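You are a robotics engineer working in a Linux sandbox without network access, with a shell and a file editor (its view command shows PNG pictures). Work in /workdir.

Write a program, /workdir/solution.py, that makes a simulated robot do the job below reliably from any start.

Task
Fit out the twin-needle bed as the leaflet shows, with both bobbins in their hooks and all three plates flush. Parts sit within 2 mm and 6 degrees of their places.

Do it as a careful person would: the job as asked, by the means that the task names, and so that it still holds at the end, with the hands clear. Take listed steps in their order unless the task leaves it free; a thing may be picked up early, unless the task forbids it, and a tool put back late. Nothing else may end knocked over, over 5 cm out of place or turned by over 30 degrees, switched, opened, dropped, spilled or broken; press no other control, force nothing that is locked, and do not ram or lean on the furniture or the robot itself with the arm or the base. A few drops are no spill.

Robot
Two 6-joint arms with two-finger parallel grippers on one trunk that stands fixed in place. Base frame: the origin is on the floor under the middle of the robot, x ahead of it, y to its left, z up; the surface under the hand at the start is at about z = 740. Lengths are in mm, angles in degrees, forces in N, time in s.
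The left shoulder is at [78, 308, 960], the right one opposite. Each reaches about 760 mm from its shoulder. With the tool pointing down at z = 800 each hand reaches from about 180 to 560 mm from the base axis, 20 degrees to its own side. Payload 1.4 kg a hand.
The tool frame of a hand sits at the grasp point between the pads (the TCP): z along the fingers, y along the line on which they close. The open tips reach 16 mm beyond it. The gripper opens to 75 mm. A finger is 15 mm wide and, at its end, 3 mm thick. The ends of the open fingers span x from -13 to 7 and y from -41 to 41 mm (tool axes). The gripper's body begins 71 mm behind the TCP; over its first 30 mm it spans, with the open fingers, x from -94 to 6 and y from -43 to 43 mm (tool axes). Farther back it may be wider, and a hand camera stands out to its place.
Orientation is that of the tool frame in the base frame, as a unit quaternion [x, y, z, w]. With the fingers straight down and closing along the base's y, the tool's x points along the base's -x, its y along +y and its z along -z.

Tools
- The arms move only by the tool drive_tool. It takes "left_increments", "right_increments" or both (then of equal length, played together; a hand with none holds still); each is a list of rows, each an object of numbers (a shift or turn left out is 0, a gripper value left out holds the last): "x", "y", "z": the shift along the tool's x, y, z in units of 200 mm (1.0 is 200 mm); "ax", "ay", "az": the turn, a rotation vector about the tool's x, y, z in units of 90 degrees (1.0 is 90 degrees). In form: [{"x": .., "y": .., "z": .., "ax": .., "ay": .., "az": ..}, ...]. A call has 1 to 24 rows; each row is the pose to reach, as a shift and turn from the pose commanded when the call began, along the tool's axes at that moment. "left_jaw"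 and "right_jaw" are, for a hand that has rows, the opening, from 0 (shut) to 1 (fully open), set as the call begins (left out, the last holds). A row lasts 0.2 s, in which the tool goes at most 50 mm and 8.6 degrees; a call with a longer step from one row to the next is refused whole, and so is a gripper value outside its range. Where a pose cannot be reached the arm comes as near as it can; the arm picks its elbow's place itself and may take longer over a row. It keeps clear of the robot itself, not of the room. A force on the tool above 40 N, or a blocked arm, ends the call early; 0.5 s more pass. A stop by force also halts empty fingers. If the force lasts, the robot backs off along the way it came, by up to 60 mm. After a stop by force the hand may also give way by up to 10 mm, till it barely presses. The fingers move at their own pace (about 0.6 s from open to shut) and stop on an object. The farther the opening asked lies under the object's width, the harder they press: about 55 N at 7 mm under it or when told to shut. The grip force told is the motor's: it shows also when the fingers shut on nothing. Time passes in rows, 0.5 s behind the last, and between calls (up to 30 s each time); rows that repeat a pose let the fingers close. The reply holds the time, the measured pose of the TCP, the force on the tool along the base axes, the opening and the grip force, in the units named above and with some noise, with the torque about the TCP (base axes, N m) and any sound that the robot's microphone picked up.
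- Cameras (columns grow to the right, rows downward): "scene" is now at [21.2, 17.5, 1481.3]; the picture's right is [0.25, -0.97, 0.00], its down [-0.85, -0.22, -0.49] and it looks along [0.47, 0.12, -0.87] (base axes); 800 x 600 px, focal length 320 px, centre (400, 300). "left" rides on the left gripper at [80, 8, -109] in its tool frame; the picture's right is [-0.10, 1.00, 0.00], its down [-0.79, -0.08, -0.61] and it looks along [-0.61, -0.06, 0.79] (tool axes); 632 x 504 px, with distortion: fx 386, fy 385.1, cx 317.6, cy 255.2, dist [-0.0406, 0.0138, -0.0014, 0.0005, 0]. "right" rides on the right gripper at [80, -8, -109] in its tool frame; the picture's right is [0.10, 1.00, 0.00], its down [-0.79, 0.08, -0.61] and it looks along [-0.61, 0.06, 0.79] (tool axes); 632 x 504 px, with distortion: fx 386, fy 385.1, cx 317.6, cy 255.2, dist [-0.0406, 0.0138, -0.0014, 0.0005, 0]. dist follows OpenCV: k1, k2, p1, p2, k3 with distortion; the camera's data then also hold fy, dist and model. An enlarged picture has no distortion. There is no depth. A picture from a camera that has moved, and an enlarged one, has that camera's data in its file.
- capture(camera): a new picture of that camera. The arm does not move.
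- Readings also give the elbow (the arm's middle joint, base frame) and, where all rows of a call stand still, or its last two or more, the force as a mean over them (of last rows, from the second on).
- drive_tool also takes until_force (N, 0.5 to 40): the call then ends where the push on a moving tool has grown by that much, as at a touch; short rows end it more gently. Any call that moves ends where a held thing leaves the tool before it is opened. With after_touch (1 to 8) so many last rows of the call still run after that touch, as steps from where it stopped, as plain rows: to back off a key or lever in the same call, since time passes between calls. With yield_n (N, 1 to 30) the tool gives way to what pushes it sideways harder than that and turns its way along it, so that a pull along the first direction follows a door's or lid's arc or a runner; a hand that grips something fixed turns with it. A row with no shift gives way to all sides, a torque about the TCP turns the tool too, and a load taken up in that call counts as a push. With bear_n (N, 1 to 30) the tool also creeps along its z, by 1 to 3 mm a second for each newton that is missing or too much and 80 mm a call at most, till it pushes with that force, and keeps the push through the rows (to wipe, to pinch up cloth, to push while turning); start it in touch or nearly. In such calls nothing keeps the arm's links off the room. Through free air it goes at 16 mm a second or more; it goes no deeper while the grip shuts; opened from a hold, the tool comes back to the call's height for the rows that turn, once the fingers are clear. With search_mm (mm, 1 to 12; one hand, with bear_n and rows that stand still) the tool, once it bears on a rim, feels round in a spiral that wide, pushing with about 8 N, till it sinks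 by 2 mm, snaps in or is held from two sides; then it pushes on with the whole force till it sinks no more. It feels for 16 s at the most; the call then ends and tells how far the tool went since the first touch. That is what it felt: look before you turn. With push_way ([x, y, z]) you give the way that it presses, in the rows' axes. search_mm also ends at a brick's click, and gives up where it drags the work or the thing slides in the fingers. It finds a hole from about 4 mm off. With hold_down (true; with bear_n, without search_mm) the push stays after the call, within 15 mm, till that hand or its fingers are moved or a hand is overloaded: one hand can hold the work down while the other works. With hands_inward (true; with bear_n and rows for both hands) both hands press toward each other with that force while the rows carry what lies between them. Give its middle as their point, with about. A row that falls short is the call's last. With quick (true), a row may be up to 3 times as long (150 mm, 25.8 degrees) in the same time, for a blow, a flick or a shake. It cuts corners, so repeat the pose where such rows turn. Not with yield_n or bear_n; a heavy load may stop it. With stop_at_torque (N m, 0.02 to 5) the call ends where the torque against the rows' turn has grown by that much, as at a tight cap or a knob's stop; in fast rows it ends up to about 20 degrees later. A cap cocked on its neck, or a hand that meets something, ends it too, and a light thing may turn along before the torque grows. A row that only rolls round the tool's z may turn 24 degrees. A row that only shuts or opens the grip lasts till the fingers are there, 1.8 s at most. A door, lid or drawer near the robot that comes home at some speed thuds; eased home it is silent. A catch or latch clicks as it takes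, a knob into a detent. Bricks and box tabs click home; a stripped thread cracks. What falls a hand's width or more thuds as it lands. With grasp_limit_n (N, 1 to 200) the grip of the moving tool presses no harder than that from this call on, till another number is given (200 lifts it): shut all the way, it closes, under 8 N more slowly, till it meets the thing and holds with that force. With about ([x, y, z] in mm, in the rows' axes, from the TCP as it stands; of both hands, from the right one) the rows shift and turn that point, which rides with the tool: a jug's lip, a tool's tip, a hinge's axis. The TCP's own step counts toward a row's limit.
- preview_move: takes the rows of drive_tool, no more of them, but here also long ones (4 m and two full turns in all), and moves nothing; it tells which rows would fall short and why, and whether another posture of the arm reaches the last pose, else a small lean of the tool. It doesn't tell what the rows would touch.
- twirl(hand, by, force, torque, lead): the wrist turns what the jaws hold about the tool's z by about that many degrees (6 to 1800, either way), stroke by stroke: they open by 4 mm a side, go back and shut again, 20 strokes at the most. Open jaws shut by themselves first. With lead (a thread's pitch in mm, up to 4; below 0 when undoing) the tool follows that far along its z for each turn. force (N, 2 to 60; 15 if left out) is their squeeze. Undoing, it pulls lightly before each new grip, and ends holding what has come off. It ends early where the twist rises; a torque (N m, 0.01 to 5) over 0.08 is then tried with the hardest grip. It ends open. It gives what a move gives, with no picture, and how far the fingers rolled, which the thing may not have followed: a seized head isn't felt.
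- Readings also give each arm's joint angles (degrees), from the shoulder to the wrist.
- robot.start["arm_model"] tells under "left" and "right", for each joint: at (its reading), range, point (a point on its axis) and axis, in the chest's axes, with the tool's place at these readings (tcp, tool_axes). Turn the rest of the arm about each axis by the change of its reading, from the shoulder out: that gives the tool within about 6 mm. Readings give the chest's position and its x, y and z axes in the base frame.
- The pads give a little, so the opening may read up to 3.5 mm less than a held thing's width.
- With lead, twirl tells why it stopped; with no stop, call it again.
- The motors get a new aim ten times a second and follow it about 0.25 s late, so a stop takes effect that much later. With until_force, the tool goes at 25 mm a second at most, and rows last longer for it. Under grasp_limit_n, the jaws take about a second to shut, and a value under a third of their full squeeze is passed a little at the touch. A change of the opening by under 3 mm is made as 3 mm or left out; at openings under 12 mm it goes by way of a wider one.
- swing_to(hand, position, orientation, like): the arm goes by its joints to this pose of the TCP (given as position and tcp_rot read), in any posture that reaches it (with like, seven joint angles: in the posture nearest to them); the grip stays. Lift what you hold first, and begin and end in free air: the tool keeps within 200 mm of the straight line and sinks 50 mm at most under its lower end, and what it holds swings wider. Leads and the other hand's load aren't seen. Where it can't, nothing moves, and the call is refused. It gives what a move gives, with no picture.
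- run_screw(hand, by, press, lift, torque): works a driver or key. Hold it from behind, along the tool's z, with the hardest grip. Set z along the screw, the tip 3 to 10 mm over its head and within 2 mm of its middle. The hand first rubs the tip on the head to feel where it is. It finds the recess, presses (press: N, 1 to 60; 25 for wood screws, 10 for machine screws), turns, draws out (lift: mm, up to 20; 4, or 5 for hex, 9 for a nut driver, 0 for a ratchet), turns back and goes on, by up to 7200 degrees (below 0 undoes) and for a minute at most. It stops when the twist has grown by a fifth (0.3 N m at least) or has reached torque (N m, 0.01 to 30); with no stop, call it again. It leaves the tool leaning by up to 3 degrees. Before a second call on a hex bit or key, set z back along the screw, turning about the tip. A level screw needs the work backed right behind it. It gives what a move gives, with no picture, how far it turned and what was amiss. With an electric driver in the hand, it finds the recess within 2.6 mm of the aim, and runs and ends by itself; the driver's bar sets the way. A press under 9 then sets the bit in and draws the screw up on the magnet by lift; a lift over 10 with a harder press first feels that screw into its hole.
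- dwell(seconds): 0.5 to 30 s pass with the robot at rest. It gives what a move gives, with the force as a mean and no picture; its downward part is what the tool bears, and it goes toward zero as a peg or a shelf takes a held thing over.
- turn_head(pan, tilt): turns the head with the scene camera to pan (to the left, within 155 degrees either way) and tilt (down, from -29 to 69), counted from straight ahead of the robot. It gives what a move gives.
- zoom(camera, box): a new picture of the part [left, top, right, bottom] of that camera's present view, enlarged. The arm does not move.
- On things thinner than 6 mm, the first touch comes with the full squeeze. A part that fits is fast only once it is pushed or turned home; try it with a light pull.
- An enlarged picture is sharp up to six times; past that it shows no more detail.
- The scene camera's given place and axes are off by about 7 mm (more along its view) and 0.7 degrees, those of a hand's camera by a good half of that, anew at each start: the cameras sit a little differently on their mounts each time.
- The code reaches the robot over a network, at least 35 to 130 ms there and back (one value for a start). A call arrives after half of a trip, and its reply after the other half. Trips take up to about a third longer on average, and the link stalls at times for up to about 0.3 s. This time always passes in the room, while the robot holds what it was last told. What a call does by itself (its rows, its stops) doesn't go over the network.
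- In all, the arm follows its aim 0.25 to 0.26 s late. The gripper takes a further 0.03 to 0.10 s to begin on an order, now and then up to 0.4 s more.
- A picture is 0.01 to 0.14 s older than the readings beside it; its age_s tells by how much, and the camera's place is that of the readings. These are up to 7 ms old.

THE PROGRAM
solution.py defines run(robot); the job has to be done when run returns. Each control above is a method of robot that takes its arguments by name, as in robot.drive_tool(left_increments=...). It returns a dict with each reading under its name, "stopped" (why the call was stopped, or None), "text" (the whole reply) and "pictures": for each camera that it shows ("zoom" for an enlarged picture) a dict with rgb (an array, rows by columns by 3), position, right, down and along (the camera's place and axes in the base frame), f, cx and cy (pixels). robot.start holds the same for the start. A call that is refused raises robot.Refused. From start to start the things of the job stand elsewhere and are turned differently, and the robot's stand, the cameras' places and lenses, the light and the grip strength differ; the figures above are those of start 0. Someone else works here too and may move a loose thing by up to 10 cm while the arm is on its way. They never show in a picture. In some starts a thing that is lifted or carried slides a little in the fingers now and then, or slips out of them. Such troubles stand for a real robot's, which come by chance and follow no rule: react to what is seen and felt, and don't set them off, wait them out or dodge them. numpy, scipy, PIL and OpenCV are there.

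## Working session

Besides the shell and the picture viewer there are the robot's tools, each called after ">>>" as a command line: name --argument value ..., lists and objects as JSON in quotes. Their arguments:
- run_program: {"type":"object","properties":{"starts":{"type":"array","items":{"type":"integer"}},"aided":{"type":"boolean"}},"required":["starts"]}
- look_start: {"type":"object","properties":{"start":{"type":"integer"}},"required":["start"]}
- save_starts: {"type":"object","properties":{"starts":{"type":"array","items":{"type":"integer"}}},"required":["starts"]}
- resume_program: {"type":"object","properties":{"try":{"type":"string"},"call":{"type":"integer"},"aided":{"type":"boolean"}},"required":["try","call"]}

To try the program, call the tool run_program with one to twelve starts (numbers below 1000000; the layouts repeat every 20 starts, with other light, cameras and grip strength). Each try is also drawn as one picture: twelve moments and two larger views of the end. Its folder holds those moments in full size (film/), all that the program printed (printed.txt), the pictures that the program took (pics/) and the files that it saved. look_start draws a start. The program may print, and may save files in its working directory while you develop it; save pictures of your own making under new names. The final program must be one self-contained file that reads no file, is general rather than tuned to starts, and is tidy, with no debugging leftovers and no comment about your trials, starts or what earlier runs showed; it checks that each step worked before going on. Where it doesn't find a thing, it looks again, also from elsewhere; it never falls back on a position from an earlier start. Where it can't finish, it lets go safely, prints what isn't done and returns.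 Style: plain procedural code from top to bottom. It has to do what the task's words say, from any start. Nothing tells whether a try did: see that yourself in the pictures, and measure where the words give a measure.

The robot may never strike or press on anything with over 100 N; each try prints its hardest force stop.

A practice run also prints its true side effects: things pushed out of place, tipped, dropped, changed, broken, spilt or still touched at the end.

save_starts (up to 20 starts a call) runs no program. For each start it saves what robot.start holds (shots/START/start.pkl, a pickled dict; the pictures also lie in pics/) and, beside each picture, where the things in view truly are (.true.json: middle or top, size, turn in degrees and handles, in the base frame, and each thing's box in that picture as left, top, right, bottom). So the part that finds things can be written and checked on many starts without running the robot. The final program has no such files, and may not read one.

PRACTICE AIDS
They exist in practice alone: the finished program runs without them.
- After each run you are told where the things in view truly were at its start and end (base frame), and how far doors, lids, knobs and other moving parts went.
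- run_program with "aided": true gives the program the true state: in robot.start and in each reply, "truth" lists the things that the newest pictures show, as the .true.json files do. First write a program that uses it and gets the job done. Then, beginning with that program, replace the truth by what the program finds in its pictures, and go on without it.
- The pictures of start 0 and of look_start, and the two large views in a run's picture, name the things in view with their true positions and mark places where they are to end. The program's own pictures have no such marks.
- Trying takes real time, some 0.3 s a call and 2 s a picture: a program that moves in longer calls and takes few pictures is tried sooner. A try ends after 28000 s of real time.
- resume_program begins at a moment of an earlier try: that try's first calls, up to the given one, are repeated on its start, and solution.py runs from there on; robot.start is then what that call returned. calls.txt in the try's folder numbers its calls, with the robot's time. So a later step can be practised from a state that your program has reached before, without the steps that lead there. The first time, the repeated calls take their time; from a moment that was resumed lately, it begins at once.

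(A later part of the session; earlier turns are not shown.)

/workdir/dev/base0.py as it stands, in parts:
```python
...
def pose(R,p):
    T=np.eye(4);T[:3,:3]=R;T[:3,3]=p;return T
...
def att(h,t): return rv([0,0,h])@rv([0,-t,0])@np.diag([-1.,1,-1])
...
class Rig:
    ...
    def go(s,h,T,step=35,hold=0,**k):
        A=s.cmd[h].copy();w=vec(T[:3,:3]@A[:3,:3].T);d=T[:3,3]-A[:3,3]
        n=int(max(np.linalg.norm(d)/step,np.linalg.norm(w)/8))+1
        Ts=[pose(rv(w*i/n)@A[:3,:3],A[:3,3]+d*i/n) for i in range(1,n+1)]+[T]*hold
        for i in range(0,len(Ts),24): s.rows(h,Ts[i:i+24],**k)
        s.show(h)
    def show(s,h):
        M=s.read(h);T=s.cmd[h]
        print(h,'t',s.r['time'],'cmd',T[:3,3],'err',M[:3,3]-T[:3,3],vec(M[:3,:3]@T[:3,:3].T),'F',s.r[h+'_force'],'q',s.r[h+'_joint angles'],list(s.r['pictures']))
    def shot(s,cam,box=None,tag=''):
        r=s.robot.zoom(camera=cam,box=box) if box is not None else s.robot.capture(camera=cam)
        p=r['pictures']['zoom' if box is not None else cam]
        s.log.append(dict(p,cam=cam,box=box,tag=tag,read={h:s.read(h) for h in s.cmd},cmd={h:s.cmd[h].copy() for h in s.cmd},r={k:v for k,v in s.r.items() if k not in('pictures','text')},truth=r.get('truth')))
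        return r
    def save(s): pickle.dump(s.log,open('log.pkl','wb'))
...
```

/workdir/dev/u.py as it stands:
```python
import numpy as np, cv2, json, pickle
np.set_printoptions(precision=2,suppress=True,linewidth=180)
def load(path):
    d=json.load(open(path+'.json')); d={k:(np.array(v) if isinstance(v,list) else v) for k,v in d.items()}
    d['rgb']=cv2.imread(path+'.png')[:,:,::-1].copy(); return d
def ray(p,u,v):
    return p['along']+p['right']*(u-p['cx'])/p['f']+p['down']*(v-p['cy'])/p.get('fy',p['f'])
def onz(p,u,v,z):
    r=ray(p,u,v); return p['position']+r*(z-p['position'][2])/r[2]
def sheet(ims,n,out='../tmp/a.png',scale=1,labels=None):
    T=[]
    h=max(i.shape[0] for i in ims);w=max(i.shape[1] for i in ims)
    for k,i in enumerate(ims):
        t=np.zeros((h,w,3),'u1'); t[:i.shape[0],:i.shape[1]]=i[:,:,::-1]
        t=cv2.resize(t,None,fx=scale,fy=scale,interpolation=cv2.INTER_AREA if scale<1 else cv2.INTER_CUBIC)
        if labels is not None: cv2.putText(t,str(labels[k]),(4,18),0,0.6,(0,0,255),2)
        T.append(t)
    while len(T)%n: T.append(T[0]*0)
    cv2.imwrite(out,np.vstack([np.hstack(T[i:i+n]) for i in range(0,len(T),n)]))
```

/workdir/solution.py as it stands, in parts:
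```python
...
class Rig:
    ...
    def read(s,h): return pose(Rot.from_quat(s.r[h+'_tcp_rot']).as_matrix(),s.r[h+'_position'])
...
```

View /workdir/tmp/a.png

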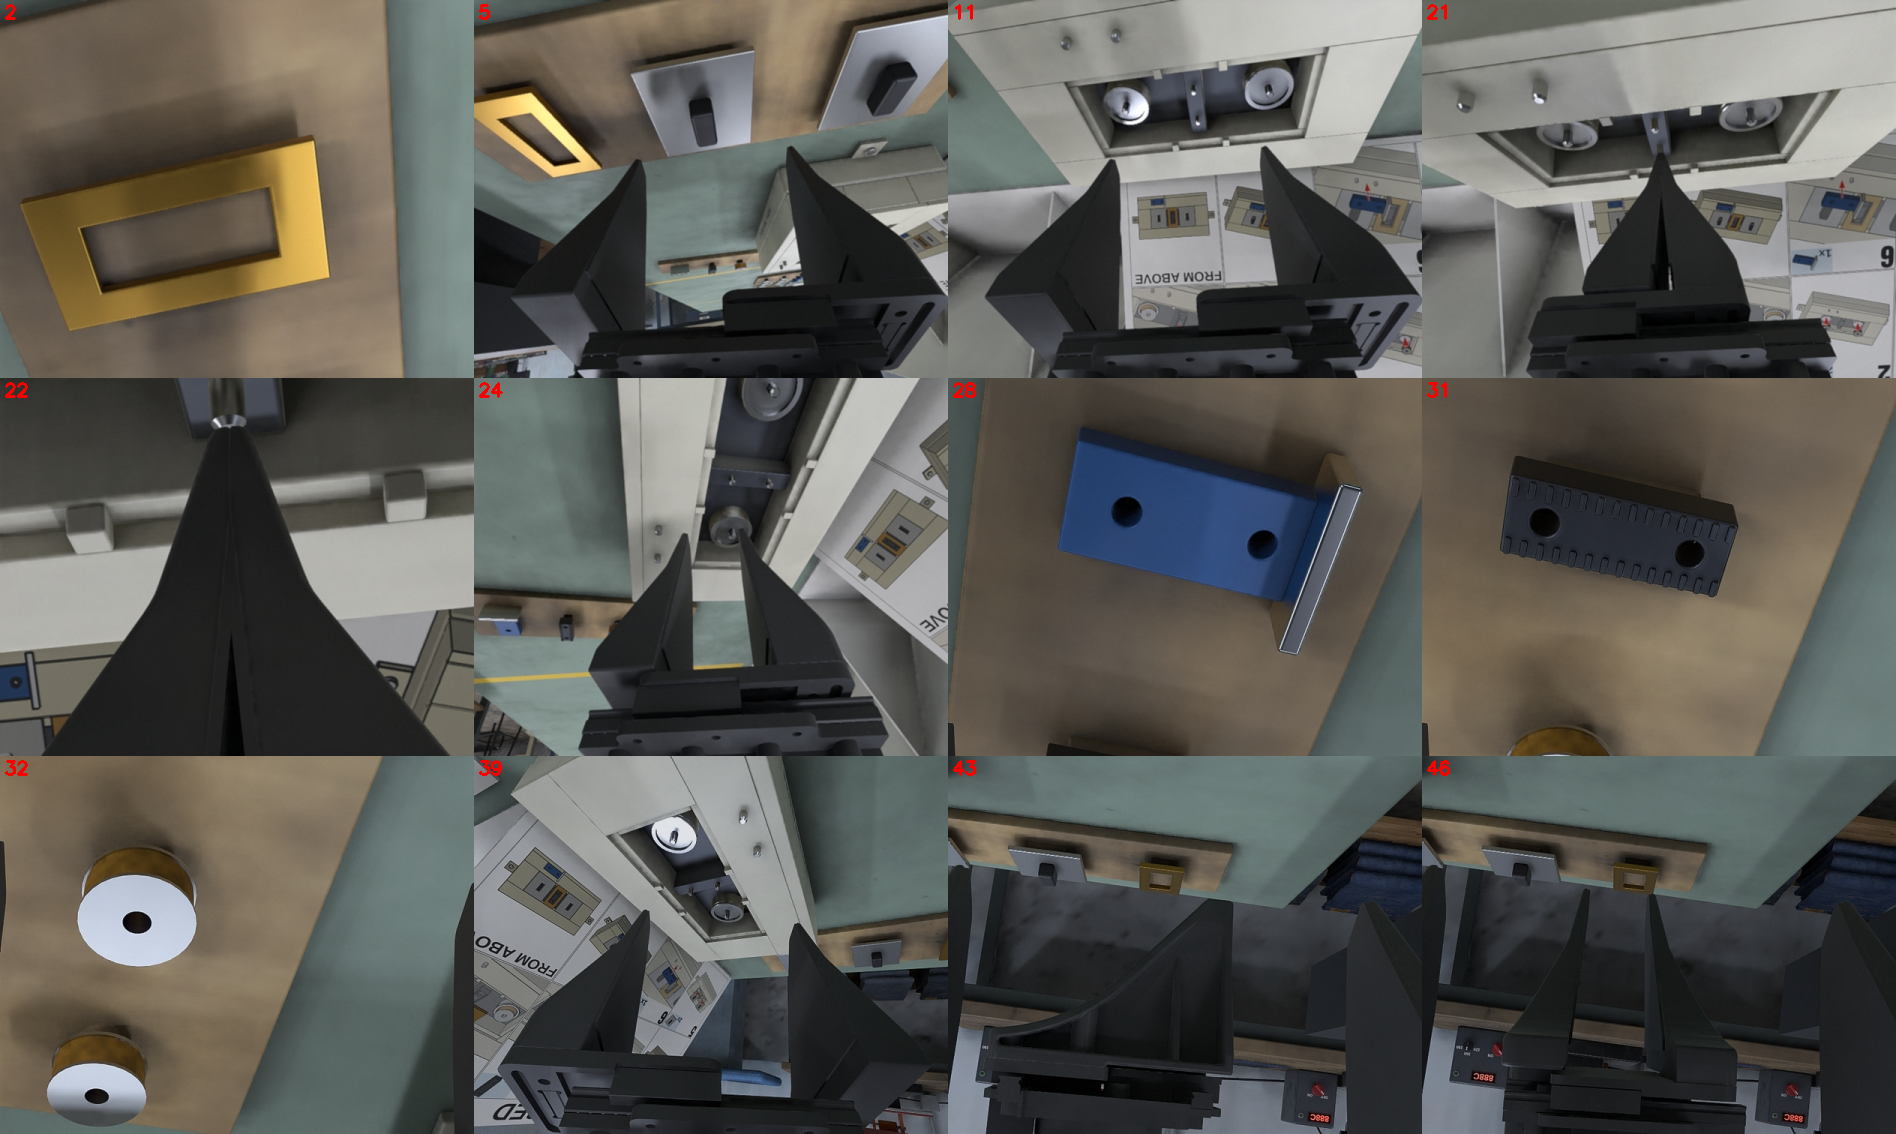

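View /workdir/runs/002_start0/pics/006_zoom.png

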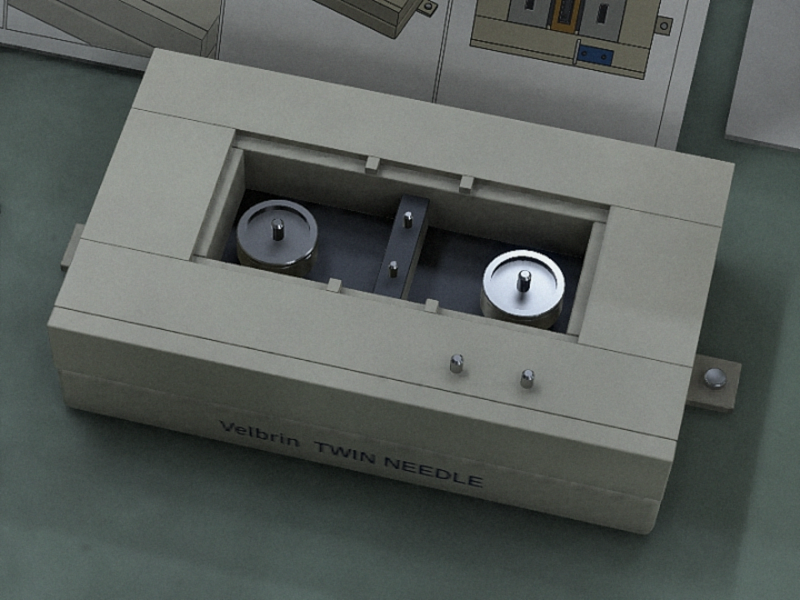

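```bash
cd /workdir/dev; python -c "
from u import *
par,_=pickle.load(open('bed.pkl','rb'));print({k:round(float(v),2) for k,v in par.items()})
for s in range(20):
    d=pickle.load(open(f'../shots/{s}/start.pkl','rb'));print(s,d['head pan, tilt'],d['left_position'],d['right_position'],round(d['pictures']['scene']['f']),[round(d['pictures']['left'][k]) for k in ('f','cx','cy')])
print(open('../shots/0/pics/000_scene.true.json').read()[:900])
"; cat ../solution.py | tail -50; tail -5 ../runs/006_start0/calls.txt
```

```text
{'a': 35.64, 'b': 79.37, 'la': 29.07, 'lb': 74.23, 'ld': 4.23, 'xf': -79.93, 'xb': 69.88, 'Y': 125.0, 'gr': -70.09, 's0': 17.42, 's1': 22.35, 'sx': 28.96, 'bw': 5.71, 'bz': -11.03, 'fz': -29.56, 'hy': 52.01, 'hx': 0.02, 'hr': 16.73, 'hi': 13.59, 'hz': -15.81, 'hf': -18.78, 'hp': -10.69, 'hpr': 2.68, 'dx': 13.42, 'dz': -3.81, 'dr': 1.62, 'gx': -58.97, 'gy0': -35.92, 'gy1': -63.97, 'gz': 7.04, 'gpr': 2.47, 'H': 57.0, 'sa': 35.42, 't1': 2.68, 't2': 1.36, 't3': 1.4}
0 [14.6, 61.0] [287.1, 424.5, 979.1] [282.7, -176.7, 1022.9] 320 [386, 318, 255]
1 [4.1, 49.0] [288.2, 416.2, 979.2] [284.4, -176.8, 1004.8] 311 [386, 318, 255]
2 [4.7, 58.1] [267.1, 68.4, 982.3] [331.9, -277.4, 981.6] 319 [386, 318, 255]
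3 [1.2, 57.1] [298.0, 396.1, 978.2] [327.5, -224.6, 980.5] 318 [386, 318, 255]
4 [3.4, 61.6] [266.6, 51.5, 983.9] [321.0, -233.6, 1027.2] 310 [386, 318, 255]
5 [25.4, 55.7] [286.4, 424.8, 976.7] [320.6, -232.2, 981.2] 315 [386, 318, 255]
6 [0.0, 61.5] [263.1, 57.6, 983.1] [291.5, -159.8, 981.0] 315 [386, 318, 255]
7 [11.2, 49.4] [282.6, 426.5, 978.9] [236.3, -487.2, 978.0] 307 [386, 318, 255]
8 [-1.1, 67.7] [289.8, 414.3, 980.8] [308.0, -251.4, 981.0] 301 [386, 318, 255]
9 [4.3, 59.1] [289.0, 416.2, 979.9] [320.4, -231.9, 981.0] 309 [386, 318, 255]
10 [-0.6, 58.8] [269.2, 54.3, 982.8] [291.3, -266.9, 1012.1] 346 [386, 318, 255]
11 [17.7, 58.1] [245.9, 487.1, 976.4] [266.6, -69.1, 981.7] 373 [386, 318, 255]
12 [12.2, 56.7] [306.4, 377.6, 978.4] [275.3, -284.2, 980.7] 341 [386, 318, 255]
13 [13.5, 57.2] [284.6, 423.2, 982.1] [337.8, -202.5, 981.3] 312 [386, 318, 255]
14 [16.6, 49.1] [314.8, 112.2, 981.7] [296.9, -149.7, 1025.8] 319 [386, 318, 255]
15 [3.6, 61.8] [267.3, 63.7, 981.7] [300.9, -138.0, 982.2] 316 [386, 318, 255]
16 [10.9, 59.7] [262.7, 71.0, 1023.6] [334.5, -209.0, 982.0] 303 [386, 318, 255]
17 [-0.9, 61.0] [271.5, 51.0, 983.3] [326.8, -221.7, 981.1] 376 [386, 318, 255]
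18 [15.4, 60.3] [263.2, 456.8, 978.4] [305.4, -130.9, 982.0] 325 [386, 318, 255]
19 [-4.6, 59.9] [306.0, 372.9, 976.3] [330.5, -315.2, 980.7] 381 [386, 318, 255]
{"time_s": 0.0, "things": [{"name": "topstitch bobbin", "centre": [446.0, -135.0, 762.0], "size": [26.0, 26.0, 11.0], "yaw": -98.0, "tilt": 0, "foot_top_z": [757.0, 768.0], "box": [493, 304, 504, 315]}, {"name": "hook cover", "centre": [406.0, 342.0, 765.0], "size": [56.0, 70.0, 16.0], "yaw": 3.0, "tilt": 0, "foot_top_z": [757.0, 773.0], "box": [302, 272, 334, 295]}, {"name": "topstitch bobbin", "centre": [506.0, -142.0, 762.0], "size": [26.0, 26.0, 11.0], "yaw": -98.0, "tilt": 0, "foot_top_z": [757.0, 768.0], "box": [499, 286, 510, 296]}, {"name": "hook cover", "centre": [506.0, 347.0, 765.0], "size": [56.0, 70.0, 16.0], "yaw": 3.0, "tilt": 0, "foot_top_z": [757.0, 773.0], "box": [315, 244, 344, 264]}, {"name": "twin feed dog", "centre": [387.0, -127.0, 762.0], "size": [14.0, 40.0, 10.0], "yaw": -8.0, "tilt": 0, "foot_top_z": [757.0, 766.0], "box": [484, 324, 501, 336]}, {"name": "brass
        for T in Ts:
            D=C@T; rows.append(dict(zip(('x','y','z','ax','ay','az'),map(float,[*D[:3,3]/200,*vec(D)/90]))))
        s.r=s.robot.drive_tool(**{h+'_increments':rows},**k); s.cmd[h]=Ts[-1].copy()
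        if s.r['stopped']: print('STOP',s.r['stopped'])
    def go(s,h,T,step=35,hold=0,**k):
        A=s.cmd[h].copy();w=vec(T[:3,:3]@A[:3,:3].T);d=T[:3,3]-A[:3,3]
        n=int(max(np.linalg.norm(d)/step,np.linalg.norm(w)/8))+1
        Ts=[pose(rv(w*i/n)@A[:3,:3],A[:3,3]+d*i/n) for i in range(1,n+1)]+[T]*hold
        for i in range(0,len(Ts),24): s.rows(h,Ts[i:i+24],**k)
        s.show(h)
    def show(s,h):
        M=s.read(h);T=s.cmd[h]
        print(h,'t',s.r['time'],'cmd',T[:3,3],'err',M[:3,3]-T[:3,3],vec(M[:3,:3]@T[:3,:3].T),'F',s.r[h+'_force'],'q',s.r[h+'_joint angles'],list(s.r['pictures']))
    def shot(s,cam,box=None,tag=''):
        r=s.robot.zoom(camera=cam,box=box) if box is not None else s.robot.capture(camera=cam)
        p=r['pictures']['zoom' if box is not None else cam]
        s.log.append(dict(p,cam=cam,box=box,tag=tag,read={h:s.read(h) for h in s.cmd},cmd={h:s.cmd[h].copy() for h in s.cmd},r={k:v for k,v in s.r.items() if k not in('pictures','text')},truth=r.get('truth')))
        return r
    def save(s): pickle.dump(s.log,open('log.pkl','wb'))
def fk(hand,q):
    a,b,c,d,e,f=q
    R=rv([0,0,a]);p=np.array([60,300 if hand=='left' else -300,960.])+R@[20,0,0]
    R=R@rv([0,b,0]);p=p+R@[0,0,264]
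    R=R@rv([0,c-13.8,0]);p=p+R@[0,0,252.2]
    R=R@rv([0,d,0]);p=p+R@[0,0,74]
    R=R@rv([-e,0,0])@rv([0,0,f])
    return pose(R,p+R@[44,0,166.3])
def joints(r,h):
    J=np.array(r[h+'_joint angles'])[[0,1,3,4,5,6]]
    return J*[-1,1,1,1,1,-1]+[0,0,.04,13.76,-90,0] if h=='left' else J*[1,1,1,1,-1,1]+[0,0,.04,13.76,90,0]
def run(robot):
    g=Rig(robot);h='left';rec=[]
    T=pose(att(0,28),[530,112,875]);g.go(h,T)
    q0=ik(h,T)[0]
    def step(qs,tag,pic=True):
        g.rows(h,[fk(h,q) for q in qs])
        rec.append(dict(tag=tag,q=qs[-1].copy(),qs=qs,T=g.read(h),r={k:v for k,v in g.r.items() if k not in('pictures','text')}))
        if pic: g.shot(h,[60,0,560,400],tag=len(rec)-1)
    tiny=lambda q,n:[q+.01*(-1)**k for k in range(n)]
    step([q0],'still')
    for k in range(5): step(tiny(q0,10),'tiny')
    dq=np.array([.06,-.08,.1,.12,-.12,.12]);D=np.array([.45,-1.8,1.1,1.2,-1.1,.8])
    for rep in range(3):
        for a in(0,-1,-2): step(tiny(q0+a*D,4),'back',False)
        for i in range(22): step(tiny(q0+dq*i,1 if rep<2 else 5),'ramp%d'%rep)
    q=joints(g.r,h);step([q],'c')
    for a in np.arange(.8,2.5,.2):
        for sg in(1,1,-1,-1):
            q=joints(g.r,h);step([q,q+sg*a*D*[1,1,1,1,1,1],q],'pulse%.1f'%(sg*a))
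    g.save();pickle.dump(rec,open('rec.pkl','wb'))
224 144.3 s zoom
225 145.5 s drive_tool
226 145.5 s zoom
227 146.7 s drive_tool
228 146.7 s zoom
```

```bash
cd /workdir; cat dev/base0.py > solution.py; cat >> solution.py <<'E'
def tile(g,p,x,y,half):
    Q=np.array([[x+a*half,y+b*half,760] for a in(1,-1) for b in(1,-1)])-p['position']
    u=Q@p['right']/(Q@p['along'])*p['f']+p['cx'];v=Q@p['down']/(Q@p['along'])*p['f']+p['cy']
    g.shot('scene',[int(u.min()),int(v.min()),int(u.max()),int(v.max())],tag=('tile',x,y,half))
def run(robot):
    g=Rig(robot)
    for h,s in(('left',1),('right',-1)):
        T=pose(att(s*20,10),[310,s*410,960])
        g.r=robot.swing_to(hand=h,position=T[:3,3].tolist(),orientation=Rot.from_matrix(T[:3,:3]).as_quat().tolist());g.cmd[h]=T;g.show(h)
    print(g.r['text'])
    g.r=robot.turn_head(pan=0,tilt=58);print(list(g.r['pictures']))
    p=g.shot('scene')['pictures']['scene'];p={k:np.array(v) for k,v in p.items()}
    for y in(-220,80,380): tile(g,p,460,y,260)
    for h in('left','right'): g.shot(h,[70,20,562,412],'open')
    for h,w in(('left',11),('right',26)):
        g.go(h,g.cmd[h],hold=3,**{h+'_jaw':w/75});g.shot(h,[70,20,562,412],'shut')
    g.save()
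E
```

```text
(no output)
```

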